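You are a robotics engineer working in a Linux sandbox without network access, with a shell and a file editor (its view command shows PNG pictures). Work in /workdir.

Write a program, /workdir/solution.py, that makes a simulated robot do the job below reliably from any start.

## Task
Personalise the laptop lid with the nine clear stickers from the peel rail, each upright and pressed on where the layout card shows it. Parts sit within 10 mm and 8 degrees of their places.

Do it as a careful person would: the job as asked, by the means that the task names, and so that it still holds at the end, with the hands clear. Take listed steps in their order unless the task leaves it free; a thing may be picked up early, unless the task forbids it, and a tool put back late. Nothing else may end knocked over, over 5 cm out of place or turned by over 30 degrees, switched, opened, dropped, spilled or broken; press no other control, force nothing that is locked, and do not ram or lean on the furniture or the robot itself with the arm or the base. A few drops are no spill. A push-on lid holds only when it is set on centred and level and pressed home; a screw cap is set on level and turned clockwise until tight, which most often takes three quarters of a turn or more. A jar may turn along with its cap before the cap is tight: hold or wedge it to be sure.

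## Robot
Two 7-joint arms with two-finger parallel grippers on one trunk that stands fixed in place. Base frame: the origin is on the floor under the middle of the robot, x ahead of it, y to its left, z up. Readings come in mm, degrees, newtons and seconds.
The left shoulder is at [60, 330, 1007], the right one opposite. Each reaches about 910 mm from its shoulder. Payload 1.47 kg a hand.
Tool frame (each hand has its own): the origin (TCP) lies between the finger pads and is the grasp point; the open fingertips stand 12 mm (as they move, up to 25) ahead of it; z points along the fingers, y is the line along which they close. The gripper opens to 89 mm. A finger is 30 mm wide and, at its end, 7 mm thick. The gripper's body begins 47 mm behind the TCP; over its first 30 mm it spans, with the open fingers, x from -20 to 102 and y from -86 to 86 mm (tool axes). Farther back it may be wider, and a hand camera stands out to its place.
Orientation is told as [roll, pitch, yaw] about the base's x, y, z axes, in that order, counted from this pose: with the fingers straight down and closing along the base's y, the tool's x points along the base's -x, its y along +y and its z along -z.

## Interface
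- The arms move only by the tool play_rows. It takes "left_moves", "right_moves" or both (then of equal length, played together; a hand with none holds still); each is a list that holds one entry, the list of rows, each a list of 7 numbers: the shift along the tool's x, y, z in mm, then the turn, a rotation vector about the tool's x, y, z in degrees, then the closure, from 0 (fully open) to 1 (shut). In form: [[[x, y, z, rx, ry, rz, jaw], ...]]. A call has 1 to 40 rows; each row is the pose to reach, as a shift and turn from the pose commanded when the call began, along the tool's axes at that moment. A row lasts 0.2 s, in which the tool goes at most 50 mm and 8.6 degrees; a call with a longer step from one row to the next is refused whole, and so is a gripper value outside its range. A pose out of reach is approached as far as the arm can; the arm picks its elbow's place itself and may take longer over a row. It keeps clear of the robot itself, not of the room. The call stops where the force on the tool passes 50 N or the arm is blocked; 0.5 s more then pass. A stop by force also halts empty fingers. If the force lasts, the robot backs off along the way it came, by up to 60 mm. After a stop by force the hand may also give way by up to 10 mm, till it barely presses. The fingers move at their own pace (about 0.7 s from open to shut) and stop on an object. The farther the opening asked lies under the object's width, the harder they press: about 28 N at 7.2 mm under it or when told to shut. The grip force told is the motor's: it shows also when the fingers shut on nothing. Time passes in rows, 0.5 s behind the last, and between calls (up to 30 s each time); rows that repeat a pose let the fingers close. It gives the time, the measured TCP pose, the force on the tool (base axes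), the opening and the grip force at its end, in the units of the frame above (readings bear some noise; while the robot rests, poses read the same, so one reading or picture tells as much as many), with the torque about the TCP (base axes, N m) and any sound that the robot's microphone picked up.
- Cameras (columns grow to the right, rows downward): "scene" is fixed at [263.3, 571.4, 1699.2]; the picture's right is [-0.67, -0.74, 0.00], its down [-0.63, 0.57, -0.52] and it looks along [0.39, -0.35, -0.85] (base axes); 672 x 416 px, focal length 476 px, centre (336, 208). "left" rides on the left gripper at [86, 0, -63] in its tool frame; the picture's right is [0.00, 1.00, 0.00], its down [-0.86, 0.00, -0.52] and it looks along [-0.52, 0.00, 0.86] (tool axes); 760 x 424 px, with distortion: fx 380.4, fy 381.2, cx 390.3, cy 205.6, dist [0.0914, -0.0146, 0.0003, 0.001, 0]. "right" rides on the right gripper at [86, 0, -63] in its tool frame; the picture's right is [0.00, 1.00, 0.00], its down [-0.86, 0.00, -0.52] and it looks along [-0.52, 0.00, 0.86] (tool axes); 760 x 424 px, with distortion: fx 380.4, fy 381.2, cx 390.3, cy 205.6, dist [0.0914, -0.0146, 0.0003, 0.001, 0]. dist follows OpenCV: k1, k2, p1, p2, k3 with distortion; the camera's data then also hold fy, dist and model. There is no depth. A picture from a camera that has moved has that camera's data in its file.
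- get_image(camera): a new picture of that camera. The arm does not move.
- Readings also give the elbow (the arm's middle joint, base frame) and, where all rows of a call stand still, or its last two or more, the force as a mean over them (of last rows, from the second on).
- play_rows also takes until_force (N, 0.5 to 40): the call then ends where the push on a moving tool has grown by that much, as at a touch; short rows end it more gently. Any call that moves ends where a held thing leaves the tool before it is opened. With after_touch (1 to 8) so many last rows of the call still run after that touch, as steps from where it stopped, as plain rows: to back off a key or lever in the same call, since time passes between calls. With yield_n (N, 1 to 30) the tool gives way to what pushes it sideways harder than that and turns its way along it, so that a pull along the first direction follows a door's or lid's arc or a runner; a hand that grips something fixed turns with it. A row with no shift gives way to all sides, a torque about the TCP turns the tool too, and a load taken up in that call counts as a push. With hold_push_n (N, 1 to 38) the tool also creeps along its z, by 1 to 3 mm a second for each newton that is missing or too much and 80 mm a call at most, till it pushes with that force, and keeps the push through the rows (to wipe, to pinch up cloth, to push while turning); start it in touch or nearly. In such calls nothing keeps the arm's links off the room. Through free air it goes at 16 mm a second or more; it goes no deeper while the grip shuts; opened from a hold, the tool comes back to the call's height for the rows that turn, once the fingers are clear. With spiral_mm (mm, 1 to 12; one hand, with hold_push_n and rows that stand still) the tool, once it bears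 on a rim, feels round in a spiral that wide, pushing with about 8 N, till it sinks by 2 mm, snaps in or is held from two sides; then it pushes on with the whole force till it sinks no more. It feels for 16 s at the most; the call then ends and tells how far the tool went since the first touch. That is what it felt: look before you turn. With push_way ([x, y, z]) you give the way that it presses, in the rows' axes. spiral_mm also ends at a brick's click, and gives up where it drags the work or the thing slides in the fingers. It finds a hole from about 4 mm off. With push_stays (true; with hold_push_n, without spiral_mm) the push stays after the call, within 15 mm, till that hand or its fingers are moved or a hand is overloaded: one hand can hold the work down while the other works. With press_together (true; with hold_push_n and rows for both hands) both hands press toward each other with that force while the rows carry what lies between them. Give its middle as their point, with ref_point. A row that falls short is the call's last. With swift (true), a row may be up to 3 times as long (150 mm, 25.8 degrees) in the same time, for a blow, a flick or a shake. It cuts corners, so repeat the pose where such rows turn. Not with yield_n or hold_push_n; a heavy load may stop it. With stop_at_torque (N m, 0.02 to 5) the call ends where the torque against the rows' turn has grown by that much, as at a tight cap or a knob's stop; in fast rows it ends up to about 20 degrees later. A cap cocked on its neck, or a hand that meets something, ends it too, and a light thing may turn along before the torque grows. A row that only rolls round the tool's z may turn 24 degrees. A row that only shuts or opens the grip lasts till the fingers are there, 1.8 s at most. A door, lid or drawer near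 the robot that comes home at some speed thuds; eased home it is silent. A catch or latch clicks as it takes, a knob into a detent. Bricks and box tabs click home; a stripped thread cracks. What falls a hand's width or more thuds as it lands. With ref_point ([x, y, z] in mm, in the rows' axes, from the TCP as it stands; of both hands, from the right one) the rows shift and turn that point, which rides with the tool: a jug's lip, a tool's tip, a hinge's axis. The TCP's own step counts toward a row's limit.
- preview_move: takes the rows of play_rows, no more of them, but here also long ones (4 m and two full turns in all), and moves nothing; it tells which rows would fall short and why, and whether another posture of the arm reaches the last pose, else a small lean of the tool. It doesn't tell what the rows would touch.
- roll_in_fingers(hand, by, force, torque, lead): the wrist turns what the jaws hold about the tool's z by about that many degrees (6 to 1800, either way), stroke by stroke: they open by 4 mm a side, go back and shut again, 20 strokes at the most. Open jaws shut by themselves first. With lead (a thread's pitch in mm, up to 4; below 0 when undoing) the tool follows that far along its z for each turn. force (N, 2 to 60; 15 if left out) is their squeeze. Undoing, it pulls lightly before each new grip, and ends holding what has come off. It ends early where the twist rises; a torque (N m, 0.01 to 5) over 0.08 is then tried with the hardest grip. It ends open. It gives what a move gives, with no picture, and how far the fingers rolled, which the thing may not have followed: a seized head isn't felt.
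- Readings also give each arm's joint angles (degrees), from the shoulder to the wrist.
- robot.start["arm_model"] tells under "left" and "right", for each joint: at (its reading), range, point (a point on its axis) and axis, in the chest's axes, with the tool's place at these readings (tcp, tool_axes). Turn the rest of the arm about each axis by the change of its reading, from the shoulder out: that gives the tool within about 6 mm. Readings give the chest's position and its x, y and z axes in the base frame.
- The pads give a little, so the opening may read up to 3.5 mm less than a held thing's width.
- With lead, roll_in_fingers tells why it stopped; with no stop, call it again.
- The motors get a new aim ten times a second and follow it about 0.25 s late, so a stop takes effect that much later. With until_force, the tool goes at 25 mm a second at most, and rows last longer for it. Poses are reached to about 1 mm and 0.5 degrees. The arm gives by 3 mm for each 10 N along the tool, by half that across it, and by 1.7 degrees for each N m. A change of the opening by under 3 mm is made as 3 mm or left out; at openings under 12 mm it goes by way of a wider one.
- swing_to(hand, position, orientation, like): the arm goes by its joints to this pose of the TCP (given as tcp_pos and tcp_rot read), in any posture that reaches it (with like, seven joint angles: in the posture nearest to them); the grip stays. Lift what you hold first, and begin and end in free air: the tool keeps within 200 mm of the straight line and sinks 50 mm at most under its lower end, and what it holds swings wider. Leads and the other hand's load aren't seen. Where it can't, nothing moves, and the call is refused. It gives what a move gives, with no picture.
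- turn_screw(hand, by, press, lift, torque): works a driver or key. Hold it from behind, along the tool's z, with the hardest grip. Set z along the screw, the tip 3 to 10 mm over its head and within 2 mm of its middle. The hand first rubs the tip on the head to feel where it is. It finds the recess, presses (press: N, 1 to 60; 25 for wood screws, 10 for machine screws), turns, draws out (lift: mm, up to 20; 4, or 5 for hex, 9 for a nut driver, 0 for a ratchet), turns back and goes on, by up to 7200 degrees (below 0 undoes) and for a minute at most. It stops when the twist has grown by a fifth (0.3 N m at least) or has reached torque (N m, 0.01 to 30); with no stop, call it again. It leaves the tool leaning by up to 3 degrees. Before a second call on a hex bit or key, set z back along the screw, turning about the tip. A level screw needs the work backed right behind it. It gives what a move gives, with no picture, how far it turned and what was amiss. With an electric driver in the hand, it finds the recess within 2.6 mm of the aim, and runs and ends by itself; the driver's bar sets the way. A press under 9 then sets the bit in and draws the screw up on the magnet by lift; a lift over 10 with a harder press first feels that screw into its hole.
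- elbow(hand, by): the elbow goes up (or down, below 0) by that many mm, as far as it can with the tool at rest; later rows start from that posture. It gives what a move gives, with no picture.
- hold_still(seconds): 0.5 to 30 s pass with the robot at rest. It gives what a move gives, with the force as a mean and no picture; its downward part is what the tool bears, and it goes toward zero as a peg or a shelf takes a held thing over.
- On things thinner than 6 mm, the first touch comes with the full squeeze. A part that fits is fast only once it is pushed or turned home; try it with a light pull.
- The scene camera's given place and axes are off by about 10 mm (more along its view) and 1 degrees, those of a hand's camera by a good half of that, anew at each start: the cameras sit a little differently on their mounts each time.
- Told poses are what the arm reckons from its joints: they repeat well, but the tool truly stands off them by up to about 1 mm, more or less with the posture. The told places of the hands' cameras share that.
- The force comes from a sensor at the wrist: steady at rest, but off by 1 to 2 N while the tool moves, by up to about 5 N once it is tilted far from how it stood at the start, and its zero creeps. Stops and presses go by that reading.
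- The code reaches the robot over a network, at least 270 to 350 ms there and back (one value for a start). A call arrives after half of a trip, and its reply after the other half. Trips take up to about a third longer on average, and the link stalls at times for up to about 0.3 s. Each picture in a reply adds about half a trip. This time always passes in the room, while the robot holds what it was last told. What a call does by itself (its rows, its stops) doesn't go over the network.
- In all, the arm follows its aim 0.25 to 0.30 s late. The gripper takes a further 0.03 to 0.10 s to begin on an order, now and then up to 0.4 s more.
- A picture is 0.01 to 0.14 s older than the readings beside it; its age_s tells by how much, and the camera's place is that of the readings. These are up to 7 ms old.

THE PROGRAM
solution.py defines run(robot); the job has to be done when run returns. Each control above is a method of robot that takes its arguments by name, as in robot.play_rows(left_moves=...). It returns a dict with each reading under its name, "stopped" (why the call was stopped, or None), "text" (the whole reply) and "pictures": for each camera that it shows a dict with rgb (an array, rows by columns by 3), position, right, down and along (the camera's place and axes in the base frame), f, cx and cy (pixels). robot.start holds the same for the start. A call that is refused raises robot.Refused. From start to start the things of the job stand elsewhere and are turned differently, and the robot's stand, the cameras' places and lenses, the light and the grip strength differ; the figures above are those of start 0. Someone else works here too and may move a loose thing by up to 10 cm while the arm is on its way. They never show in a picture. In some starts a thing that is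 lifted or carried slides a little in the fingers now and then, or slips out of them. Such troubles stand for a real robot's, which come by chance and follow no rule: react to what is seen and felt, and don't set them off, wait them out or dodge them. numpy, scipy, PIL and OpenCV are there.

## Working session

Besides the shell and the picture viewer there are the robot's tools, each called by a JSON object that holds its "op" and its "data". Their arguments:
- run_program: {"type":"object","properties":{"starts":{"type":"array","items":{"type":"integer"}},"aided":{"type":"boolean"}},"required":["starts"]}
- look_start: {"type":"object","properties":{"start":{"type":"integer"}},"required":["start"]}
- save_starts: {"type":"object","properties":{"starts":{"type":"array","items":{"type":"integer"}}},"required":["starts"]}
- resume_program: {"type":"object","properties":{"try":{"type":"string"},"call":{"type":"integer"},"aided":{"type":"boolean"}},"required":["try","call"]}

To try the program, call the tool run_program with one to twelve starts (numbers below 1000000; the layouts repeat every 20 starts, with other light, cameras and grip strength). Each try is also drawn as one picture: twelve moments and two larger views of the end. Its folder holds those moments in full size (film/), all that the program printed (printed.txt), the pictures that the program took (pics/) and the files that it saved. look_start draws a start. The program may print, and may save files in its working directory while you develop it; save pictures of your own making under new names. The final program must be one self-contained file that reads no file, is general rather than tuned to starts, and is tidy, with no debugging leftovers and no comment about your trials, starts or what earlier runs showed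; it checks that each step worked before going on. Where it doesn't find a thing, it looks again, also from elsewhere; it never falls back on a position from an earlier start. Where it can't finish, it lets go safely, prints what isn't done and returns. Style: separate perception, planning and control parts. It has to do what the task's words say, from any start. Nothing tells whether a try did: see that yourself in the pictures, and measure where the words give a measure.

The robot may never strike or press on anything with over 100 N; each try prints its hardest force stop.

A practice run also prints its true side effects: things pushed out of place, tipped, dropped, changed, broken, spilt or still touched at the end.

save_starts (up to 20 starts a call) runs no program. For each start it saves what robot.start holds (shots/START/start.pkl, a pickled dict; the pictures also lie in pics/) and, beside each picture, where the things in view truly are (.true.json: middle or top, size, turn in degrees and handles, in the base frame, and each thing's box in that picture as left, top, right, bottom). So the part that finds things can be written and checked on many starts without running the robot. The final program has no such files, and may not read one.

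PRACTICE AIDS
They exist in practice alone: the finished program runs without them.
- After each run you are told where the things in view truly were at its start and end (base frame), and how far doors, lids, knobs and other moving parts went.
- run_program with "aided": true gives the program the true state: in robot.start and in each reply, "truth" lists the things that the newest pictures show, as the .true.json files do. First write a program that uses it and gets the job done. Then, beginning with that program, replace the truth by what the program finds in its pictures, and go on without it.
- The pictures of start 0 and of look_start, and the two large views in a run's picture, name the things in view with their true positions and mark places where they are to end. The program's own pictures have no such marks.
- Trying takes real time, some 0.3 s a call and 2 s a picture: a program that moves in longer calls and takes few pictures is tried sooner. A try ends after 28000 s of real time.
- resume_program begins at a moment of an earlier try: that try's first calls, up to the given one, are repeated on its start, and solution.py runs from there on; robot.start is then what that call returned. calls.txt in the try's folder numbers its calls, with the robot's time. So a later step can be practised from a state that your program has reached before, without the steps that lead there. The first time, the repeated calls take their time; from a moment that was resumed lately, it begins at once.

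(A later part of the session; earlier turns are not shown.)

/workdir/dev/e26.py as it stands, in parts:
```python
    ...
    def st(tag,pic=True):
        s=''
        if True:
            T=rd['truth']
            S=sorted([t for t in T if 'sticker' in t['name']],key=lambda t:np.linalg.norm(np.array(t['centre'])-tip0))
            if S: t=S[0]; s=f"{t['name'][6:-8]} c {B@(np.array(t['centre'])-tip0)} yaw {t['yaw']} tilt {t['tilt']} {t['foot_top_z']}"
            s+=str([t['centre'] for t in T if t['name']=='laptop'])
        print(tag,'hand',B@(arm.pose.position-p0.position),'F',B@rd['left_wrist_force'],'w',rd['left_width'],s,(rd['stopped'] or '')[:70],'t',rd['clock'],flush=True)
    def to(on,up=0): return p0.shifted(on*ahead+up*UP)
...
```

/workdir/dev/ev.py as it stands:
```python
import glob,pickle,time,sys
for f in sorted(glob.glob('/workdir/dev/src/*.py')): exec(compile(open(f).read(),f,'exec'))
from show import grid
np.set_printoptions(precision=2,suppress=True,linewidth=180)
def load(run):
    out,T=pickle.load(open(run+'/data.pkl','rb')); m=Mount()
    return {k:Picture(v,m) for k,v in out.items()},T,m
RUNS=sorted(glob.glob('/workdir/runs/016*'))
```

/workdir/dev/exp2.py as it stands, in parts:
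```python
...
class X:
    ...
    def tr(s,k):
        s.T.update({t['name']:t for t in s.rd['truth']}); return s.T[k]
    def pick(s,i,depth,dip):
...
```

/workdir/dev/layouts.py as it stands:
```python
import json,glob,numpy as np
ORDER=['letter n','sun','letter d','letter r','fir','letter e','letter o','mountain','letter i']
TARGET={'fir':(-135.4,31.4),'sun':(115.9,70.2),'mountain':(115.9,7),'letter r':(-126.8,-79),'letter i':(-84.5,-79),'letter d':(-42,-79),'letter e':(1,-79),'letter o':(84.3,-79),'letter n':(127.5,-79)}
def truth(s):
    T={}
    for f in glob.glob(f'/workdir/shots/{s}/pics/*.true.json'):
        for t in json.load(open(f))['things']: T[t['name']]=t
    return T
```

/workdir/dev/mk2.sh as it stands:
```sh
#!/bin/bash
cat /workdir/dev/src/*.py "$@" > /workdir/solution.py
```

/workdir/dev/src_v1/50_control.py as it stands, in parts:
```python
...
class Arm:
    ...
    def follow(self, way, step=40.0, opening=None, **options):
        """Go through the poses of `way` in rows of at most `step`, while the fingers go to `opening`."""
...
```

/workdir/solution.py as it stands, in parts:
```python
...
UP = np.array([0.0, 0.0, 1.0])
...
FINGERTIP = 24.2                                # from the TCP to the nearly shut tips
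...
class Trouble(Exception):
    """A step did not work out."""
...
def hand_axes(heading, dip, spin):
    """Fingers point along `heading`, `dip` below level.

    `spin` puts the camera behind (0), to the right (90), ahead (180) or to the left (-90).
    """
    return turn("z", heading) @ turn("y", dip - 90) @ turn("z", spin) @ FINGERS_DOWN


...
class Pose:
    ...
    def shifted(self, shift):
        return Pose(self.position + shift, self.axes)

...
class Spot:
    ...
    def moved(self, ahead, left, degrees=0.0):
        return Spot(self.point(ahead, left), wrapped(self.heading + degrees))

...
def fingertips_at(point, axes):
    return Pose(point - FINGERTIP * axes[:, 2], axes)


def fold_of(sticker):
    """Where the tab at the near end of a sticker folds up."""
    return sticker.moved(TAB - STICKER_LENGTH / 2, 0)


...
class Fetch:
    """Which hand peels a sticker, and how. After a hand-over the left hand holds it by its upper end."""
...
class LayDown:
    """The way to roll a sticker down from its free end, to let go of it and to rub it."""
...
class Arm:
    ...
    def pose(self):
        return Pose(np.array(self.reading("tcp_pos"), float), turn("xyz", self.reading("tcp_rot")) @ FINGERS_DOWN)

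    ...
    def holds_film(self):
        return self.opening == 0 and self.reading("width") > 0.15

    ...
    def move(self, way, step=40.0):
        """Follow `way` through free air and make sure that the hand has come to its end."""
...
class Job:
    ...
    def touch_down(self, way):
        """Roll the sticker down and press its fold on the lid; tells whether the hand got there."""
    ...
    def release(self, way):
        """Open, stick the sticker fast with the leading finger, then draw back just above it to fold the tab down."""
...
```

```bash
cd /workdir/runs; for r in 055_* 056_*; do echo == $r; grep -E '##   down|STOP|rejected' $r/printed.txt | cut -c1-190 | sed -E 's/##   //; s/letter //' | tr -s ' '; done | head -190; sed -n '/class LayDown/,/def plan_lay_down/p' /workdir/dev/src_v1/40_plan.py
```

```text
== 055_start307
down [ 0.1 0.2 -3. ] [-0.1, 0.8, 2.9] dip 100 [sun: off [-9.2 0.9 -1. ] tilt 1 z [777.0, 795.0]]
down [ 0.6 0.6 -1.6] [-2.1, -0.8, 4.1] dip 95 [fir: off [-8.4 1.6 0. ] tilt 1 z [777.0, 795.0]]
down [0.8 0.2 3.7] [-1.0, 0.5, 4.1] dip 92 [mountain: off [ 6. -0.1 0. ] tilt 0 z [777.0, 795.0]]
STOP call 134 play_rows stopped in row 6 (left hand): the held thing left the tool; the commanded pose is now the measured one [] clock: 329.4 left_tcp_pos: [690.4, 220.1, 806.9] left_t
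down [-0.2 -0.3 2.1] [-1.6, -0.1, 3.9] dip 95 [r: off [ 7. -0.8 0. ] tilt 0 z [777.0, 795.0]]
down [1. 0.5 1.9] [-0.9, 0.6, 3.9] dip 95 [n: off [7. 0.5 0. ] tilt 0 z [777.0, 795.0]]
down [ 0.6 -0.1 -2.4] [-2.1, 0.3, 4.3] dip 95 [i: off [-7. -2.5 -1. ] tilt 1 z [777.0, 795.0]]
down [ 0.3 -0.6 1.4] [-1.8, 0.5, 4.3] dip 95 [o: off [8. 0.3 0. ] tilt 0 z [777.0, 795.0]]
down [ 0.3 -0.1 0.1] [-2.0, 0.4, 4.1] dip 95 [d: off [8. 1. 0.] tilt 0 z [777.0, 795.0]]
down [ 0.5 -0.3 1.4] [-1.1, 0.4, 2.0] dip 95 [e: off [8. 1. 0.] tilt 0 z [777.0, 795.0]]
== 055_start310
down [ 0.4 -0.3 -2.7] [-1.1, -0.3, 4.1] dip 100 [sun: off [-8.2 0.9 0. ] tilt 0 z [777.0, 795.0]]
down [ 0.4 -0.2 -2.2] [-1.6, -0.2, 3.7] dip 95 [fir: off [-9.4 3.6 0. ] tilt 0 z [777.0, 795.0]]
down [0.7 0.4 1.4] [-2.1, 1.3, 4.6] dip 92 [mountain: off [6. 0.9 0. ] tilt 0 z [777.0, 795.0]]
down [ 0.7 -0.2 2.2] [1.7, 0.0, 3.0] dip 95 [n: off [7. 0.5 0. ] tilt 0 z [777.0, 795.0]]
down [0.8 0.1 3.1] [-1.1, 0.8, 4.0] dip 95 [o: off [7. 0.3 0. ] tilt 0 z [777.0, 795.0]]
down [-0.4 0.4 2.4] [-1.5, 0.3, 4.2] dip 95 [r: off [6. 1.2 0. ] tilt 0 z [777.0, 795.0]]
down [0.5 0. 2.5] [-1.7, -0.2, 4.1] dip 95 [e: off [7. 1. 0.] tilt 0 z [777.0, 795.0]]
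down [ 0.1 -0.1 -1.6] [-1.8, -0.5, 3.4] dip 95 [i: off [-8. 0.5 0. ] tilt 0 z [777.0, 795.0]]
down [0.4 0.2 1.7] [-2.1, 0.0, 3.5] dip 95 [d: off [7. 1. 0.] tilt 0 z [777.0, 795.0]]
STOP call 316 play_rows stopped in row 3 (left hand): the force on the tool passed its limit at 50 N (the readings are from after the stop); the commanded pose is now the measured one [
== 055_start312
== 055_start313
down [ 0.6 -0.2 -1.5] [-2.2, 0.2, 4.5] dip 100 [sun: off [-7.2 0.9 0. ] tilt 0 z [777.0, 795.0]]
down [ 1. -0.6 0.9] [-1.3, -0.8, 4.2] dip 95 [fir: off [-7.4 0.6 0. ] tilt 0 z [777.0, 795.0]]
down [ 0.6 -0.2 -0.2] [-2.4, 0.6, 4.8] dip 92 [mountain: off [7. 0.9 0. ] tilt 0 z [777.0, 795.0]]
down [ 0.2 -0.2 0.6] [-1.8, -0.5, 3.8] dip 95 [r: off [8. 0.2 0. ] tilt 0 z [778.0, 795.0]]
down [1.2 0.4 1.3] [0.9, 0.8, 3.6] dip 95 [n: off [9. 0.5 0. ] tilt 0 z [777.0, 795.0]]
STOP call 189 play_rows stopped in row 6 (left hand): the held thing left the tool; the commanded pose is now the measured one [] clock: 420.2 left_tcp_pos: [609.4, 207.8, 808.7] left_t
down [ 0. 0.5 -0.4] [-2.0, -0.3, 3.4] dip 95 [i: off [-7. 0.5 0. ] tilt 0 z [777.0, 795.0]]
down [-0.4 0.3 0.8] [-1.2, 0.2, 3.0] dip 95 [o: off [8. 2.3 0. ] tilt 1 z [777.0, 795.0]]
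down [ 0.9 -0. 0.3] [-2.2, 0.1, 3.6] dip 95 [d: off [9. 1. 0.] tilt 0 z [777.0, 795.0]]
down [-0.1 -0.5 -0.6] [-1.7, 0.3, 3.1] dip 95 [e: off [8. 0. 0.] tilt 0 z [777.0, 795.0]]
== 055_start315
down [-0.1 0.1 -1.3] [-0.8, 0.3, 3.9] dip 100 [sun: off [-7.2 1.9 0. ] tilt 0 z [777.0, 795.0]]
down [ 0.8 0.2 -1.3] [-2.3, -0.7, 4.3] dip 95 [fir: off [-6.4 1.6 0. ] tilt 0 z [777.0, 795.0]]
down [ 1. -0.6 -0.2] [-1.3, 0.3, 3.4] dip 92 [mountain: off [ 8. 0.9 -1. ] tilt 0 z [777.0, 795.0]]
down [ 0.7 -0.3 0.2] [-0.5, -0.3, 4.7] dip 95 [r: off [9. 0.2 0. ] tilt 0 z [777.0, 795.0]]
down [ 0.3 0.5 -0.7] [-1.3, 0.2, 3.6] dip 95 [n: off [9. 0.5 0. ] tilt 0 z [778.0, 795.0]]
down [ 1.1 -0.5 -0. ] [0.6, -1.2, 3.0] dip 95 [i: off [10. 0.5 -1. ] tilt 0 z [777.0, 795.0]]
down [0.1 0.2 2.6] [-1.2, 0.4, 3.9] dip 95 [o: off [8. 2.3 0. ] tilt 0 z [777.0, 795.0]]
down [ 0.4 -0. -0.3] [-1.4, -0.3, 4.0] dip 95 [d: off [9. 0. 0.] tilt 0 z [777.0, 795.0]]
down [0.4 0.3 2. ] [-1.3, 0.6, 3.5] dip 95 [e: off [8. 1. 0.] tilt 0 z [778.0, 795.0]]
== 055_start317
down [-0. 0.2 -1.5] [0.3, -0.6, 0.7] dip 95 [sun: off [-8.2 0.9 -1. ] tilt 0 z [778.0, 795.0]]
down [ 1.1 -0.3 -0.8] [-0.7, -1.2, 4.1] dip 95 [fir: off [8.6 0.6 0. ] tilt 0 z [777.0, 795.0]]
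down [ 0. 0.2 -0.1] [-1.5, 0.1, 3.9] dip 95 [mountain: off [6. 1.9 0. ] tilt 0 z [777.0, 795.0]]
STOP call 122 play_rows stopped in row 6 (left hand): the held thing left the tool; the commanded pose is now the measured one [] clock: 277.4 left_tcp_pos: [642.3, 219.4, 808.0] left_t
down [ 0.8 0.3 -0.4] [-1.0, -0.1, 3.3] dip 95 [r: off [8. 0.2 0. ] tilt 0 z [777.0, 795.0]]
down [-0. -0.2 1.6] [-1.7, 0.6, 3.5] dip 95 [n: off [ 8. -0.5 0. ] tilt 0 z [777.0, 795.0]]
down [ 0.5 0.5 -0.4] [-1.7, -0.6, 3.6] dip 95 [i: off [-7. 2.5 0. ] tilt 0 z [777.0, 795.0]]
down [ 0.2 0.4 -0.3] [-1.7, 0.1, 3.7] dip 95 [o: off [ 8. 2.3 -1. ] tilt 0 z [777.0, 795.0]]
down [ 0.2 0.6 -0.3] [-1.9, -0.4, 3.7] dip 95 [d: off [8. 2. 0.] tilt 0 z [777.0, 795.0]]
down [ 0.6 -0.4 -0. ] [-0.4, 0.5, 3.9] dip 95 [e: off [8. 1. 0.] tilt 1 z [777.0, 795.0]]
== 055_start319
down [ 1. 0.1 -1.1] [-1.7, -0.1, 4.4] dip 100 [sun: off [-7.2 2.9 0. ] tilt 0 z [777.0, 795.0]]
down [ 0.7 -0.3 1.3] [-0.5, -1.2, 3.5] dip 95 [fir: off [-7.4 3.6 0. ] tilt 0 z [777.0, 795.0]]
STOP call 132 play_rows stopped in row 4 (left hand): the held thing left the tool; the commanded pose is now the measured one [] clock: 335.9 left_tcp_pos: [733.4, 470.7, 803.7] left_t
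down [-0.4 -0.1 1.5] [-1.2, 0.3, 3.4] dip 92 [mountain: off [5. 1.9 0. ] tilt 0 z [777.0, 795.0]]
down [0.4 0.3 0.9] [-1.9, -1.0, 4.2] dip 95 [r: off [8. 3.2 0. ] tilt 0 z [777.0, 795.0]]
STOP call 188 play_rows stopped in row 6 (left hand): the held thing left the tool; the commanded pose is now the measured one [] clock: 453.4 left_tcp_pos: [608.4, 462.4, 809.4] left_t
down [1. 0.2 0.4] [-1.3, -0.1, 3.0] dip 95 [n: off [8. 1.5 0. ] tilt 0 z [777.0, 795.0]]
STOP call 215 play_rows stopped in row 7 (left hand): the held thing left the tool; the commanded pose is now the measured one [] clock: 507.4 left_tcp_pos: [608.2, 209.2, 808.1] left_t
down [1.4 0.3 1.4] [-1.2, 0.7, 2.7] dip 95 [i: off [9. 1.5 0. ] tilt 0 z [778.0, 795.0]]
down [ 0.4 -0.4 -0.1] [-2.4, -0.2, 3.9] dip 95 [o: off [7. 2.3 0. ] tilt 0 z [777.0, 795.0]]
down [ 0.6 -0.7 0.6] [-2.5, 0.0, 3.9] dip 95 [d: off [ 8. 1. -1.] tilt 0 z [778.0, 795.0]]
down [-0.1 -0.8 0.5] [-2.1, -0.2, 3.6] dip 95 [e: off [7. 2. 0.] tilt 0 z [778.0, 795.0]]
== 055_start329
down [-0.3 0.1 1.7] [-0.5, 0.6, 0.6] dip 95 [r: off [8.2 2.5 0. ] tilt 0 z [777.0, 795.0]]
down [ 1.3 -0.3 -1. ] [-2.1, 0.6, 5.2] dip 95 [i: off [-8.5 0. 0. ] tilt 0 z [777.0, 795.0]]
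down [ 0.1 -0.7 -0.5] [-1.1, 0.3, 3.4] dip 95 [d: off [8.8 2.2 0. ] tilt 0 z [777.0, 795.0]]
down [ 0.6 0.1 -0. ] [-0.8, 0.0, 2.8] dip 95 [e: off [8. 2.2 0. ] tilt 0 z [777.0, 795.0]]
down [-0.4 0.4 1.1] [-1.3, -0.1, 3.8] dip 95 [n: off [8.8 0.7 0. ] tilt 0 z [777.0, 795.0]]
STOP call 180 play_rows stopped in row 5 (left hand): the held thing left the tool; the commanded pose is now the measured one [] clock: 385.0 left_tcp_pos: [677.9, 402.2, 806.0] left_t
down [ 0.6 0.7 -1. ] [-2.1, 0.0, 4.6] dip 95 [o: off [8.5 1.5 0. ] tilt 0 z [777.0, 795.0]]
down [ 0.1 -0.9 0.7] [-1.3, 0.5, 4.0] dip 95 [fir: off [7. 4. 0.] tilt 0 z [777.0, 795.0]]
down [ 0.5 -0.6 1.2] [-1.9, -0.2, 4.4] dip 95 [mountain: off [7. 2.6 1. ] tilt 0 z [778.0, 795.0]]
down [-0.4 0.6 -0.5] [-0.3, -0.4, 2.7] dip 95 [sun: off [9.8 2.5 0. ] tilt 0 z [777.0, 795.0]]
== 056_start312
down [ 1.9 -0.2 -1.8] [-3.6, 0.3, 10.4] dip 95 [sun: off [-5.2 -1.1 0. ] tilt 0 z [777.0, 795.0]]
down [ 0.9 0.1 -0.1] [-4.7, -1.2, 12.1] dip 95 [fir: off [8.6 1.6 0. ] tilt 0 z [777.0, 795.0]]
down [ 1.6 -0.5 0.1] [-3.8, 0.8, 12.2] dip 95 [mountain: off [ 8. -0.1 0. ] tilt 0 z [777.0, 795.0]]
down [ 0.3 -0.2 -0.6] [-3.3, 1.4, 11.1] dip 95 [n: off [9. 0.5 0. ] tilt 0 z [777.0, 795.0]]
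down [-0.3 0.1 0.4] [-4.7, 0.8, 10.7] dip 95 [o: off [8. 2.3 0. ] tilt 0 z [777.0, 795.0]]
down [ 1. -0.5 0.5] [-3.3, -0.3, 11.1] dip 95 [r: off [9. 0.2 1. ] tilt 0 z [777.0, 795.0]]
down [-0.1 0.2 -1.3] [-5.6, 0.2, 11.9] dip 95 [e: off [8. 2. 0.] tilt 0 z [777.0, 795.0]]
down [ 0.3 -0.3 2.8] [-3.6, -0.5, 10.8] dip 95 [i: off [8. 1.5 0. ] tilt 0 z [777.0, 795.0]]
down [-0.6 0.1 -0.1] [-5.2, -0.5, 12.3] dip 95 [d: off [7. 1. 0.] tilt 0 z [777.0, 795.0]]
== 056_start317
down [ 0.8 -0.2 -2.6] [-7.8, 0.5, 11.5] dip 95 [sun: off [-7.2 1.9 0. ] tilt 0 z [777.0, 795.0]]
down [ 1.8 0. -1. ] [-3.7, -1.0, 11.6] dip 95 [fir: off [8.6 0.6 0. ] tilt 0 z [777.0, 795.0]]
down [ 0.2 -0.4 0.7] [-4.4, 0.5, 11.7] dip 95 [mountain: off [ 7. -0.1 0. ] tilt 0 z [778.0, 795.0]]
down [ 0.1 0.8 -1.3] [-5.0, -1.0, 12.1] dip 95 [r: off [8. 0.2 0. ] tilt 0 z [777.0, 795.0]]
down [ 1. 0.2 -0.2] [-4.3, 1.2, 11.1] dip 95 [n: off [9. 1.5 0. ] tilt 0 z [777.0, 795.0]]
down [ 0.5 -0.1 -1.7] [-3.7, -0.2, 10.6] dip 95 [i: off [-7. -0.5 0. ] tilt 0 z [777.0, 795.0]]
down [ 1.5 -0.5 -0.1] [-5.6, 1.0, 11.7] dip 95 [o: off [9. 1.3 0. ] tilt 0 z [777.0, 795.0]]
down [ 0.7 -0.4 -0.8] [-5.9, -0.9, 11.3] dip 95 [d: off [9. 0. 0.] tilt 0 z [777.0, 795.0]]
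down [ 0.4 -0.2 -0.8] [-5.3, 0.0, 10.1] dip 95 [e: off [8. 1. 0.] tilt 0 z [777.0, 795.0]]
== 056_start319
== 056_start321
down [ 1. 0.9 -2.3] [-4.8, 2.0, 12.0] dip 100 [sun: off [-7.2 1.9 0. ] tilt 0 z [777.0, 795.0]]
STOP call 66 play_rows stopped in row 8 (left hand): the held thing left the tool; the commanded pose is now the measured one [] clock: 157.5 left_tcp_pos: [769.9, 170.0, 803.6] left_tc
down [ 1.8 0.4 -3.3] [-4.2, -0.7, 11.9] dip 95 [fir: off [-6.4 3.6 0. ] tilt 0 z [777.0, 795.0]]
down [ 0.9 0.4 -1.2] [-3.3, 1.0, 11.1] dip 95 [mountain: off [-8. 1.9 0. ] tilt 0 z [778.0, 795.0]]
down [-0.2 0.1 2.6] [-4.6, 1.3, 11.3] dip 95 [n: off [7. 2.5 0. ] tilt 0 z [777.0, 795.0]]
down [ 1.1 -0.8 1.1] [-3.1, 0.6, 10.9] dip 95 [o: off [9. 0.3 0. ] tilt 0 z [777.0, 795.0]]
down [0.8 0.3 2. ] [-6.0, -0.8, 11.9] dip 95 [r: off [8. 2.2 0. ] tilt 0 z [777.0, 795.0]]
down [ 0.8 -1.2 -0.4] [-2.3, -0.2, 9.9] dip 95 [e: off [9. 0. 0.] tilt 0 z [777.0, 795.0]]
down [ 1.6 -0.4 0.8] [-4.6, 0.0, 12.4] dip 95 [i: off [ 61. -87.5 0. ] tilt 105 z [894.0, 944.0]]
down [ 1.1 -0.1 0.8] [-4.6, 0.9, 11.9] dip 95 [d: off [8. 1. 0.] tilt 0 z [777.0, 795.0]]
== 056_start322
down [ 1.1 -0.4 1. ] [-4.4, 1.5, 12.3] dip 95 [sun: off [-5.2 0.9 0. ] tilt 0 z [777.0, 795.0]]
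down [ 0.9 -0. -0.3] [-7.1, 3.3, 12.0] dip 95 [mountain: off [-8. 0.9 0. ] tilt 0 z [777.0, 795.0]]
STOP call 112 play_rows stopped in row 13 (left hand): the force on the tool passed its limit at 50 N (the readings are from after the stop); the commanded pose is now the measured one 
down [ 1.1 -0.4 -0. ] [-3.5, -0.5, 11.1] dip 95 [fir: off [ 8.6 -0.4 0. ] tilt 0 z [777.0, 795.0]]
down [ 0.6 -0.9 -1.6] [-4.4, 2.2, 11.5] dip 95 [n: off [10. -0.5 0. ] tilt 0 z [778.0, 795.0]]
down [ 0.6 0.1 -2.2] [-5.7, 2.6, 12.1] dip 95 [o: off [10. 1.3 0. ] tilt 0 z [777.0, 795.0]]
down [0.4 0.1 0.1] [-6.2, 1.9, 12.2] dip 95 [e: off [9. 0. 0.] tilt 0 z [777.0, 795.0]]
down [ 0.5 -0.2 -0.2] [-3.7, 0.6, 10.4] dip 95 [d: off [ 9. -1. 0.] tilt 0 z [777.0, 795.0]]
down [0.1 0.2 0.7] [-5.4, 0.6, 11.9] dip 95 [r: off [ 8. -0.8 0. ] tilt 0 z [777.0, 795.0]]
down [0.2 0. 2. ] [-4.5, 0.3, 11.7] dip 95 [i: off [-7. -0.5 0. ] tilt 0 z [777.0, 795.0]]
STOP call 317 play_rows stopped in row 7 (left hand): the held thing left the tool; the commanded pose is now the measured one [] clock: 683.1 left_tcp_pos: [573.4, 320.3, 809.8] left_t
== 056_start323
down [ 1.4 -0.1 -0.9] [-5.0, 1.4, 11.8] dip 100 [sun: off [-6.2 1.9 0. ] tilt 0 z [777.0, 795.0]]
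down [0.7 0.4 0.2] [-7.7, -0.9, 12.5] dip 95 [fir: off [-7.4 1.6 0. ] tilt 0 z [777.0, 795.0]]
down [ 0.6 -0.5 -0.7] [-5.1, 0.6, 11.1] dip 92 [mountain: off [7. 1.9 0. ] tilt 0 z [778.0, 795.0]]
down [ 1.2 -0.3 1. ] [-2.7, -0.9, 10.6] dip 95 [r: off [9. 0.2 0. ] tilt 0 z [777.0, 795.0]]
down [ 0.2 0.4 -0.3] [-5.9, 1.2, 10.5] dip 95 [n: off [8. 1.5 0. ] tilt 0 z [777.0, 795.0]]
down [ 0.6 -0.4 0.5] [-6.4, -0.6, 11.5] dip 95 [i: off [8. 0.5 0. ] tilt 0 z [777.0, 795.0]]
down [ 0.1 0.4 -1.6] [-5.4, 2.4, 11.2] dip 95 [o: off [8. 2.3 0. ] tilt 0 z [777.0, 795.0]]
down [ 0.7 -0.4 -1.4] [-5.2, -0.7, 11.8] dip 95 [d: off [9. 0. 0.] tilt 0 z [778.0, 795.0]]
down [-0.2 0.3 -0.8] [-6.8, -0.1, 12.5] dip 95 [e: off [8. 1. 0.] tilt 0 z [777.0, 795.0]]
== 056_start326
down [ 0.5 -0.4 2.3] [-7.1, 0.7, 12.6] dip 100 [sun: off [-5.2 4.9 0. ] tilt 0 z [777.0, 795.0]]
down [ 1.5 -0.5 1.1] [-5.1, -1.0, 11.2] dip 95 [fir: off [-6.4 5.6 0. ] tilt 0 z [777.0, 795.0]]
STOP call 142 play_rows stopped in row 11 (left hand): the force on the tool changed by as much as was asked; the commanded pose now lies on the row's line, as far along as the tool got
down [-0.6 -0.2 2.7] [-6.8, 2.2, 12.1] dip 95 [mountain: off [-9. 3.9 0. ] tilt 0 z [777.0, 795.0]]
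STOP call 145 play_rows stopped in row 1 (left hand): the force on the tool passed its limit at 50 N (the readings are from after the stop); the commanded pose is now the measured one [
down [ 0.3 -0.1 -1.3] [-6.1, 2.5, 12.2] dip 95 [n: off [ 9. -0.5 0. ] tilt 0 z [777.0, 795.0]]
down [ 0.3 -0.2 2.1] [-6.1, 1.8, 12.0] dip 95 [o: off [-6. 6.3 0. ] tilt 0 z [777.0, 795.0]]
down [ 0.1 -0.3 -1.8] [-6.5, -0.3, 12.7] dip 95 [r: off [ 8. -0.8 0. ] tilt 0 z [777.0, 795.0]]
down [ 0.8 0.5 -2.3] [-5.6, 0.7, 11.6] dip 95 [e: off [9. 1. 0.] tilt 0 z [778.0, 795.0]]
down [-1.2 -0.4 2.1] [-10.9, -1.5, 12.9] dip 95 [i: off [-9. 5.5 0. ] tilt 0 z [777.0, 795.0]]
down [ 0.5 -0.5 -0.1] [-4.4, -1.4, 10.0] dip 95 [d: off [ 8. -1. -1.] tilt 0 z [777.0, 795.0]]
== 056_start329
down [ 1. 0.4 -0. ] [-5.1, 2.9, 12.4] dip 95 [r: off [6.2 1.5 0. ] tilt 0 z [777.0, 795.0]]
STOP call 90 play_rows stopped in row 11 (left hand): the force on the tool passed its limit at 118 N (the readings are from after the stop); the commanded pose is now the measured one 
TROUBLE touch_down rejected [21.5 34.4 48.8] [1.0, -3.7, 12.1]
STOP call 91 play_rows stopped in row 2 (left hand): the held thing left the tool; the commanded pose is now the measured one [] clock: 206.8 left_tcp_pos: [695.0, 193.6, 885.4] left_tc
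class LayDown:
    """The way to roll a sticker down from its free end, so that no part of it is dragged over the lid."""

    def __init__(self, place, fetch, dip, lid):
        lying = place.moved(0, 0, 180) if fetch.by_top else place
        self.ahead = ahead = heading_vector(lying.heading)
        self.pins = dip > 85        # whether the leading finger lands on the sticker, which else slips on a little
        fold, spin = fold_of(lying).moved(-1 if self.pins else -2.5, 0), -fetch.spin if fetch.by_top else fetch.spin
        self.down = down = pinch_pose(fold, dip, spin)

        # The free end meets the lid nearly upright and on its way back, so that it bends the right way.
        first_dip, arc = min(dip, LAY_DIPS[0]), []
        lean = max(first_dip - 90, 0)
        for share in np.linspace(1, 0, 8)[:-1]:
            held_at = dip + (first_dip - dip) * share
            slopes = np.radians([72 * share, (144 * share + held_at) / 3])
            on = TAB * (2 - np.cos(slopes).sum()) + (3 + lean) * share
            arc.append(pinch_pose(fold, held_at, spin).shifted(on * ahead + TAB * np.sin(slopes).sum() * UP))
        lead_in = UP + (1 + lean / 8) * ahead
        self.outlook = view_of(lid.position, 270, turn("y", -10) @ down.axes)
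        self.hover = down.shifted(90 * UP + 30 * ahead)
        self.roll = [arc[0].shifted(gap * lead_in) for gap in (8, 8, 4)] + arc
        self.roll += [down.shifted(gap * UP + on * ahead) for gap, on in ((9, 2), (5, 0), (2, 0))]
        self.key_poses = [self.outlook, self.hover, self.roll[0], down, down.shifted(-30 * ahead)]

        # The lower edge of the shut fingertips rubs the middle of the sticker, then its whole face.
        edge, end, side = np.sign(dip - 90) * FINGER_THICKNESS, STICKER_LENGTH / 2 - 4, 4
        stops = ((0, 0), (end, 0), (end, side), (-end, side), (-end, -side), (end, -side))
        self.strokes = [fingertips_at(lying.point(on - edge, left), down.axes) for on, left in stops]


def plan_lay_down(kinematics, place, fetch, lid, dips=LAY_DIPS):
```

```bash
cd /workdir/dev; cat e26.py; echo ----; cat e24.py; ls ../runs/056_start329/pics | tail -80 | head -60 | tr '\n' ' '; cat rp.py
```

```text
def run(robot):
    np.set_printoptions(precision=1,suppress=True,linewidth=200)
    rd=dict(robot.start)
    global Kinematics
    Kinematics=lambda *a: None
    arm=Arm(robot,'left',rd); arm.opening=0
    p0=arm.pose
    y=p0.axes[:,1]*[1,1,0]; y/=np.linalg.norm(y); ahead=y if y@p0.axes[:,2]<0 else -y
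    B=np.array([ahead,np.cross(UP,ahead),UP])
    tip0=p0.position+FINGERTIP*p0.axes[:,2]
    print('dip',np.degrees(np.arctan2(-p0.axes[2,2],p0.axes[:,2]@ahead)),'tip',tip0,'ahead',ahead)
    def st(tag,pic=True):
        s=''
        if True:
            T=rd['truth']
            S=sorted([t for t in T if 'sticker' in t['name']],key=lambda t:np.linalg.norm(np.array(t['centre'])-tip0))
            if S: t=S[0]; s=f"{t['name'][6:-8]} c {B@(np.array(t['centre'])-tip0)} yaw {t['yaw']} tilt {t['tilt']} {t['foot_top_z']}"
            s+=str([t['centre'] for t in T if t['name']=='laptop'])
        print(tag,'hand',B@(arm.pose.position-p0.position),'F',B@rd['left_wrist_force'],'w',rd['left_width'],s,(rd['stopped'] or '')[:70],'t',rd['clock'],flush=True)
    def to(on,up=0): return p0.shifted(on*ahead+up*UP)
    def rel(on,up=0): return arm.pose.shifted(on*ahead+up*UP)
    st('start',False)
    trial(arm,st,to,rel,ahead)
    arm.follow([rel(-5,24)],step=8); st('up')
    print('\n'*3000)
----

def run(robot):
    np.set_printoptions(precision=1,suppress=True,linewidth=200)
    rd=dict(robot.start)
    global Kinematics
    Kinematics=lambda *a: None
    arm=Arm(robot,'left',rd); arm.opening=0
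    def st(way):
        t=([t for t in robot.get_image(camera='left').get('truth',[]) if 'sun' in t['name']]+[dict(centre=0,tilt=None,foot_top_z=[])])[0]
        return f"off {arm.pose.position-way.down.position} F {rd['left_wrist_force']} c {t['centre']} tilt {t['tilt']} {t['foot_top_z']} {rd['stopped'] or ''}"
    for kind,dz,dip in TRIALS:
        place=Spot(np.array([764.,219.7,777.1+dz]),-0.2)
        way=(LayDown if kind=='new' else OldLayDown)(place,Fetch('right',30,90),dip,place)
        arm.move([way.hover])
        arm.move(2*way.roll[:1])
        roll=[p for p in way.roll[1:] if p.position[2]-way.down.position[2]+dz>1]
        if kind=='new': arm.follow(roll,step=8,until_force=12)
        else: arm.follow(roll[1:],until_force=12)
        print(kind,dz,dip,'|',st(way),flush=True)
        arm.follow([p for p in way.roll[::-1] if p.position[2]>arm.pose.position[2]]+[way.hover])
    print('\n'*3000)
TRIALS=[("new",0,100)]*4+[("new",2,100)]*4+[("new",2,105)]*2+[("new",4,100)]*2+[("new",dz,dip) for dz in (-3,-6,-9) for dip in (95,105)]+[("old",2,100)]*3
682_left.json 682_left.png 684_left.json 684_left.png 686_left.json 686_left.png 690_left.json 690_left.png 694_left.json 694_left.png 696_left.json 696_left.png 698_left.json 698_left.png 700_left.json 700_left.png 702_left.json 702_left.png 704_left.json 704_left.png 706_left.json 706_left.png 708_left.json 708_left.png 711_left.json 711_left.png 713_left.json 713_left.png 715_left.json 715_left.png 719_left.json 719_left.png 723_left.json 723_left.png 725_left.json 725_left.png 727_left.json 727_left.png 729_left.json 729_left.png 731_left.json 731_left.png 733_left.json 733_left.png 735_left.json 735_left.png 737_left.json 737_left.png 739_left.json 739_left.png 741_left.json 741_left.png 744_left.json 744_left.png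 748_left.json 748_left.png 756_left.json 756_left.png 758_left.json 758_left.png from ev import *
import json
def pics(run):
    m=Mount(); out=[]
    for f in sorted(glob.glob(f'/workdir/runs/{run}/pics/*_left.png'))[1:]:
        d=json.load(open(f[:-3]+'json')); d['rgb']=cv2.imread(f)[:,:,::-1]; out.append(Picture(d,m))
    try:
        e,p,h,M=pickle.load(open(f'/workdir/runs/{run}/state.pkl','rb')); m.error=e; ms=[]
        for v in M: k=Motif.__new__(Motif); k.__dict__.update(v); ms.append(k)
        return out,Spot(p,h),ms
    except FileNotFoundError: return out,None,None
from layouts import TARGET
def name(m): return min(TARGET,key=lambda k:np.hypot(TARGET[k][0]+22+m.place[1],TARGET[k][1]-20.5-m.place[0]))
```

```bash
cd /workdir/runs/056_start329; ls pics/*png | head -34 | tr '\n' ' '; python3 - <<'E'
import cv2,glob,numpy as np
f=sorted(glob.glob('pics/*_left.png'))
print([x[5:8] for x in f[:34]])
E
cd /workdir/dev; cat > v.py <<'E'
def trial(arm,st,to,rel,ahead):
    on,up=37.69,34.53
    W=[to(3-18,-11),to(4-on-18,11-up-6),to(-on-18,2-up-6)]
    arm.follow(W,step=8,until_force=12); st('roll')
E
./mk2.sh e26.py v.py
```

```text
pics/000_left.png pics/000_right.png pics/000_scene.png pics/004_left.png pics/007_left.png pics/010_left.png pics/012_left.png pics/015_left.png pics/017_left.png pics/020_left.png pics/022_left.png pics/025_left.png pics/027_left.png pics/039_left.png pics/042_left.png pics/044_left.png pics/046_left.png pics/053_left.png pics/059_left.png pics/063_left.png pics/068_left.png pics/085_left.png pics/093_left.png pics/113_left.png pics/116_left.png pics/123_left.png pics/125_left.png pics/127_left.png pics/130_left.png pics/133_left.png pics/135_left.png pics/138_left.png pics/140_left.png pics/142_left.png ['000', '004', '007', '010',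 '012', '015', '017', '020', '022', '025', '027', '039', '042', '044', '046', '053', '059', '063', '068', '085', '093', '113', '116', '123', '125', '127', '130', '133', '135', '138', '140', '142', '145', '147']
```

{"op": "resume_program", "data": {"try": "056_start329", "call": 89, "aided": true}}

```text
start 329: the program ran to its end; ended at 207 s after 2 calls; force stops 0; side effects: cut i is still touched; picture: runs/057_start329/film.png
truly, at the start (base frame, mm): laptop middle [596.0, 273.0, 753.0], turned -89.0 degrees; clear letter n sticker middle [578.0, -8.0, 810.0], turned -100.0 degrees; clear sun sticker middle [569.0, -57.0, 810.0], turned -100.0 degrees; clear letter d sticker middle [561.0, -107.0, 810.0], turned -100.0 degrees; clear letter r sticker middle [552.0, -156.0, 810.0], turned -100.0 degrees; clear fir sticker middle [544.0, -205.0, 810.0], turned -100.0 degrees; clear letter e sticker middle [535.0, -255.0, 810.0], turned -100.0 degrees; clear letter o sticker middle [527.0, -304.0, 810.0], turned -100.0 degrees; clear mountain sticker middle [518.0, -353.0, 810.0], turned -100.0 degrees; clear letter i sticker middle [510.0, -402.0, 810.0], turned -100.0 degrees; sticker peel rail middle [581.0, -212.0, 775.0], turned -100.0 degrees; motorbike sticker middle [576.0, 250.0, 778.0], turned 100.0 degrees; laptop lid middle [595.0, 273.0, 772.0], turned to -0.0 degrees (shut 0.0, open 100.0); backing of the hello sticker middle [772.0, -210.0, 740.0], turned -77.0 degrees; clear hello sticker middle [774.0, -219.0, 740.0], turned -77.0 degrees; backing of the explore sticker middle [762.0, -372.0, 740.0], turned -97.0 degrees
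truly, at the end (base frame, mm): laptop middle [596.0, 273.0, 753.0], turned -89.0 degrees; clear letter n sticker middle [578.0, -8.0, 810.0], turned -100.0 degrees; clear sun sticker middle [569.0, -57.0, 810.0], turned -100.0 degrees; clear letter d sticker middle [561.0, -107.0, 810.0], turned -100.0 degrees; clear letter r sticker middle [679.0, 146.0, 778.0], turned 91.0 degrees; clear fir sticker middle [544.0, -205.0, 810.0], turned -100.0 degrees; clear letter e sticker middle [535.0, -255.0, 810.0], turned -100.0 degrees; clear letter o sticker middle [527.0, -304.0, 810.0], turned -100.0 degrees; clear mountain sticker middle [518.0, -353.0, 810.0], turned -100.0 degrees; motorbike sticker middle [576.0, 250.0, 778.0], turned 100.0 degrees; laptop lid middle [595.0, 273.0, 772.0], turned to -0.0 degrees (shut 0.0, open 100.0); backing paper scrap middle [861.0, 207.0, 740.0], its own corners [[813.0, 199.0, 740.0], [833.0, 177.0, 740.0], [866.0, 171.0, 740.0], [877.0, 249.0, 740.0]], 100% lying open; printer tray extension middle [894.0, 144.0, 766.0], slid to 0.0 (shut 0.0, open 82.0); printer paper flap middle [890.0, 126.0, 763.0], turned to 90.0 degrees (shut 0.0, open 90.0); layout card middle [890.0, 390.0, 829.0], turned -90.0 degrees; printer paper guide middle [1025.0, 110.0, 777.0], slid to 0.0 (shut 0.0, open 108.0)
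truly, parts that move: laptop lid turns from 0 (shut) to 100 (open) degrees: -0 at the start, -0 to -0 on the way, -0 at the end; printer power button slides from 0 (shut) to 2 (open) mm: -0 at the start, -0 to -0 on the way, -0 at the end; printer copy button slides from 0 (shut) to 2 (open) mm: -0 at the start, -0 to -0 on the way, -0 at the end; printer tray extension slides from 0 (shut) to 82 (open) mm: 0 at the start, 0 to 0 on the way, 0 at the end; printer paper flap turns from 0 (shut) to 90 (open) degrees: 90 at the start, 90 to 90 on the way, 90 at the end; printer scan button slides from 0 (shut) to 2 (open) mm: -0 at the start, -0 to -0 on the way, -0 at the end; printer test button slides from 0 (shut) to 2 (open) mm: -0 at the start, -0 to -0 on the way, -0 at the end; printer paper guide slides from 0 (shut) to 108 (open) mm: 0 at the start, 0 to 0 on the way, 0 at the end
```

```bash
cd /workdir/runs/057_start329; head -5 printed.txt; cd ../056_start329; python3 - <<'E'
import cv2,numpy as np
a=[cv2.imread(f'pics/{n}_left.png') for n in ('113','116','059','063')]
cv2.imwrite('/tmp/c.png',np.vstack([np.hstack(a[:2]),np.hstack([a[2],a[3]])]))
E
```

```text
dip 95.3 tip [721.1 191.  820.7] ahead [ 1.  0. -0.]
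start hand [0. 0. 0.] F [ 0.3 -0.2  0.4] w 0.5 letter i c [ -1.    1.  -12.7] yaw 91.0 tilt 95 [782.0, 835.0][[596.0, 273.0, 753.0]]  t 200.7
roll hand [-55.1   0.  -37.9] F [ 0.2 -0.1  0.5] w 0.5 letter i c [-38.1   0.9 -33.7] yaw 91.0 tilt 4 [777.0, 797.0][[596.0, 273.0, 753.0]]  t 204.5
up hand [-59.5  -0.8 -15. ] F [ 0.3 -0.2  0.4] w 0.5 letter i c [-48.1   0.1 -21.7] yaw 91.0 tilt 64 [777.0, 820.0][[596.0, 273.0, 753.0]]  t 206.8
```

View /tmp/c.png

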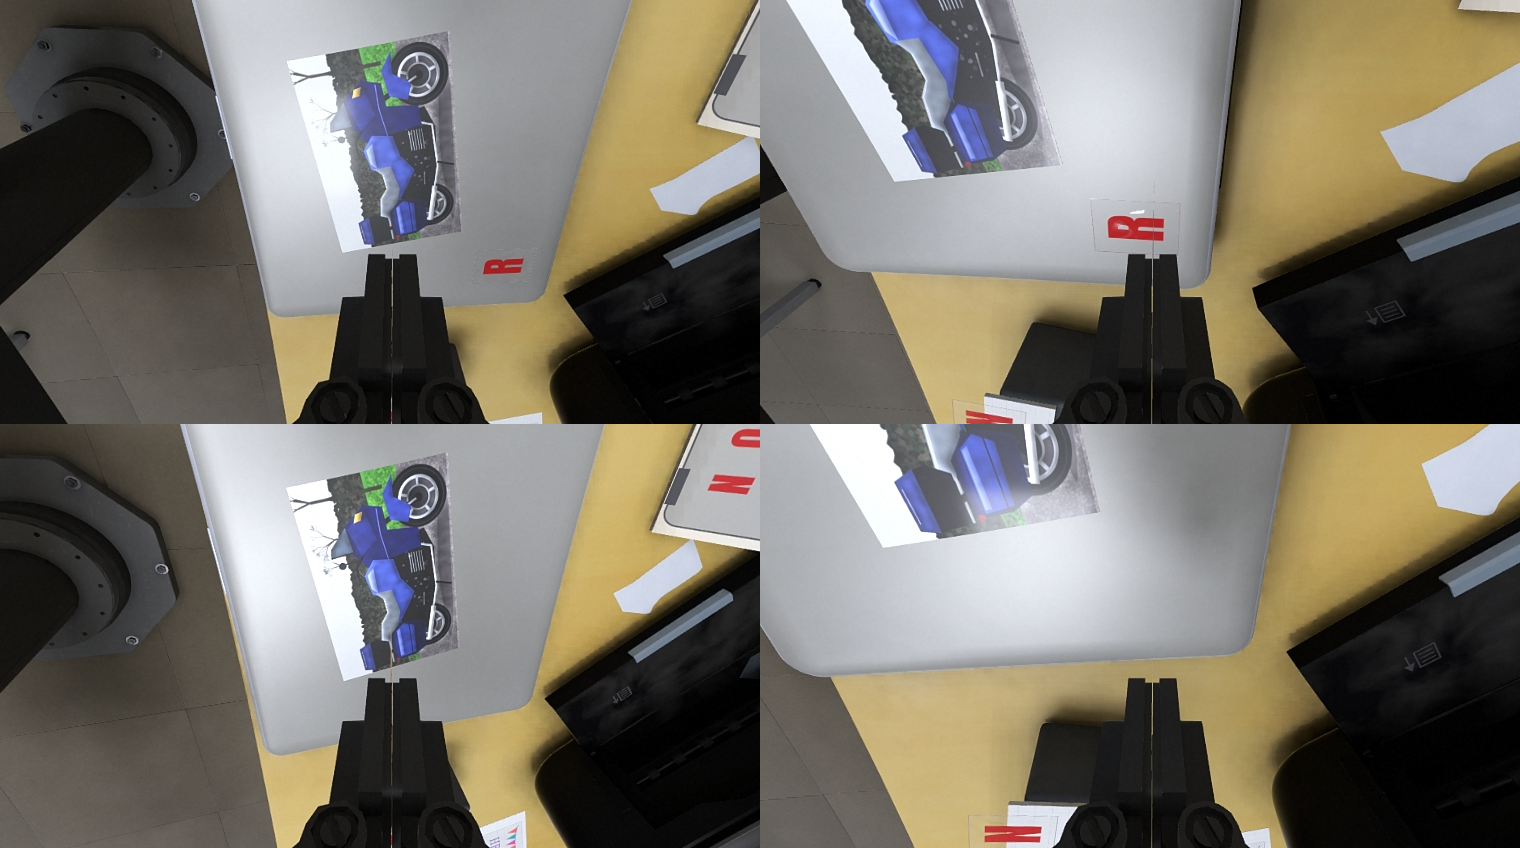

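```bash
cd /workdir/runs; for r in $(grep -lE 'passed its limit|changed by as much' */printed.txt | grep -vE '^0(0|1|2[0-5])'); do echo "== $r"; grep -E -B3 'STOP.*(passed its limit|changed by as much)' $r | grep -E 'STOP|Fetch|hand_over' | cut -c1-175 | sed -E 's/\(the readings.*one//' | head -6; done 2>/dev/null | head -70; sed -n 1,60p 056_start326/printed.txt | grep -n -A8 'call 142' | cut -c1-420
```

```text
== 029_start118/printed.txt
##   Fetch(side='left', dip=30, spin=90)
##   STOP call 202 play_rows stopped in row 11 (left hand): the force on the tool passed its limit at 50 N (the readings are from after the stop); the commanded pose is now th
== 037_start118/printed.txt
== 048_start310/printed.txt
##   STOP call 130 play_rows stopped in row 2 (left hand): the force on the tool passed its limit at 50 N (the readings are from after the stop); the commanded pose is now the
== 048_start313/printed.txt
##   STOP call 117 play_rows stopped in row 2 (left hand): the force on the tool passed its limit at 50 N (the readings are from after the stop); the commanded pose is now the
== 048_start329/printed.txt
##   Fetch(side='left', dip=30, spin=90)
##   STOP call 242 play_rows stopped in row 11 (left hand): the force on the tool changed by as much as was asked; the commanded pose now lies on the row's line, as far along 
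== 055_start310/printed.txt
##   STOP call 316 play_rows stopped in row 3 (left hand): the force on the tool passed its limit at 50 N (the readings are from after the stop); the commanded pose is now the
== 056_start322/printed.txt
##   STOP call 112 play_rows stopped in row 13 (left hand): the force on the tool passed its limit at 50 N (the readings are from after the stop); the commanded pose is now th
== 056_start326/printed.txt
## hand_over call 135 t 327.7 w 0.4 38.0 [mountain: off [-271.  -170.1 -175. ] tilt 90 z [998.0, 1040.0]]
##   Fetch(side='right', dip=30, spin=90)
##   STOP call 142 play_rows stopped in row 11 (left hand): the force on the tool changed by as much as was asked; the commanded pose now lies on the row's line, as far along 
##   STOP call 145 play_rows stopped in row 1 (left hand): the force on the tool passed its limit at 50 N (the readings are from after the stop); the commanded pose is now the
== 056_start329/printed.txt
## hand_over call 82 t 185.9 w 0.5 37.9 [letter i: off [249.7 185.6   0. ] tilt 90 z [1001.0, 1043.0]]
##   Fetch(side='right', dip=30, spin=90)
##   STOP call 90 play_rows stopped in row 11 (left hand): the force on the tool passed its limit at 118 N (the readings are from after the stop); the commanded pose is now th
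42:##   STOP call 142 play_rows stopped in row 11 (left hand): the force on the tool changed by as much as was asked; the commanded pose now lies on the row's line, as far along as the tool got ['until_force'] clock: 342.3 left_tcp_pos: [706.2, 169.4, 810.8] left_tcp_rot: [-4.9, -0.2, 89.6] left_wrist_force: [0.4, 0.4, 0.1] left_wrist_torque: [-0.07, 0.03, -0.02] left_width: 0.4 left_gripper_force: 20.9 lef
43-##   down [-0.6 -0.2  2.7] [-6.8, 2.2, 12.1] dip 95 [mountain: off [-9.   3.9  0. ] tilt 0 z [777.0, 795.0]]
44-##   see lay mountain 0.87 [-0.4 -0.6  0. ]
45-## lay call 144 t 344.5 w 0.4 38.0 [mountain: off [-9.   3.9  0. ] tilt 0 z [777.0, 795.0]]
46-##   STOP call 145 play_rows stopped in row 1 (left hand): the force on the tool passed its limit at 50 N (the readings are from after the stop); the commanded pose is now the measured one ['hold_push_n', 'push_way'] clock: 346.2 left_tcp_pos: [708.0, 169.7, 803.4] left_tcp_rot: [-5.1, -0.3, 89.6] left_wrist_force: [0.8, 0.1, 1.6] left_wrist_torque: [-0.03, 0.02, -0.01] left_width: 16.0 left_gripper_force: 0.0 lef
47-## release call 149 t 355.9 w 0.0 38.0 [mountain: off [0.  3.9 0. ] tilt 0 z [777.0, 778.0]]
48-## rub_down call 156 t 376.5 w 0.0 38.0 [mountain: off [0.  3.9 0. ] tilt 0 z [777.0, 778.0]]
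49-##   see lies_in_place mountain 0.99 [0.6 2.3 0. ]
50-##   see peel letter n 0.98 [-0.5 -0.7  0. ]
```

```bash
cd /workdir/dev; nproc; cat > exp3.py <<'E'

def run(robot):
    x=X(robot); L=x.L; rng=x.rng
    names=list(VARIANTS); n=0
    for i in range(STICKERS):
      depth=float(rng.choice(DEPTHS))
      try:
        lay=x.pick(i*3+1,depth,95)
        if lay is None: print('## skip'); continue
        base=x.place; spin=90 if np.allclose(lay.down.axes,hand_axes(0,95,90)) else -90
        for k in range(TRIALS):
            name=names[n%len(names)]; n+=1
            place=base.moved(rng.uniform(-8,8),rng.uniform(-8,8),rng.uniform(-1,1))
            way=LayDown(place,Fetch('left',30,spin),95,place); way.spin=spin; way.fold=fold_of(place).moved(-1,0)
            roll,kw=VARIANTS[name](way)
            L.follow(roll[:1],step=25)
            L.follow(roll[1:],until_force=3.5,**kw)
            stop=x.rd['stopped']; off=L.pose.position-way.down.position; f=x.rd['left_wrist_force']
            lap=float(np.linalg.norm(np.array(x.tr('laptop')['centre'])-x.lap)); t=x.tr(x.k)
            print('@@',json.dumps(dict(v=name,depth=depth,stop=stop,off=off.round(1).tolist(),F=f,lap=lap,w=x.rd['left_width'],z=t['foot_top_z'],tilt=t['tilt'])),flush=True)
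            if lap>15: print('## LAP'); raise Trouble('lap')
            L.follow([L.pose.shifted(20*UP+10*way.ahead),roll[0]],step=25)
            if not L.holds_film(): print('## lost'); break
        else:
            x.J.touch_down(lay); x.J.release(lay)
        L.move([lay.hover.shifted(30*UP)])
      except Exception as e: print('##',repr(e)); break
    print('\n'*3000)
def path(stations,lean=0,**kw):
    def v(way):
        out=[]
        for on,up in stations:
            p=way.down; tip=p.position+FINGERTIP*p.axes[:,2]
            axes=Rotation.from_rotvec(lean*way.ahead,degrees=True).as_matrix()@p.axes
            out.append(fingertips_at(tip+on*way.ahead+up*UP,axes))
        return out,dict(dict(step=8),**kw)
    return v
E
cat > v.py <<'E'
DEPTHS=(12,13.5,15); STICKERS=2; TRIALS=30
A=((55.7,40.5),(40.7,29.5),(4,11),(0,2))
VARIANTS={'A':path(A),'A2deg':path(A,2),'line':path(((55.7,40.5),(40.7,29.5),(0,2)))}
E
./mk2.sh exp2.py exp3.py v.py; python3 -c "import ast;ast.parse(open('/workdir/solution.py').read())"
cat > ag3.py <<'E'
import sys,json,glob,collections,numpy as np
R=collections.defaultdict(list)
for pat in sys.argv[1:]:
  for f in sorted(glob.glob(f'/workdir/runs/{pat}_*/printed.txt')):
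    for l in open(f):
        if l.startswith('@@'): d=json.loads(l[2:]); d['run']=f.split('/')[-2]; R[d['v']].append(d)
        elif l.startswith('##') and 'skip' not in l: print(f.split('/')[-2],l.strip()[:150])
for v,ds in R.items():
    S=[d for d in ds if d['stop']]
    print('==',v,'n',len(ds),'stops',len(S))
    for d in S[:14]: print('  ',d['run'][-4:],d['depth'],d['stop'][11:18],d['stop'][52:80],d['off'],d['F'],round(d['lap']),d['z'],d['tilt'])
E
```

```text
2
```

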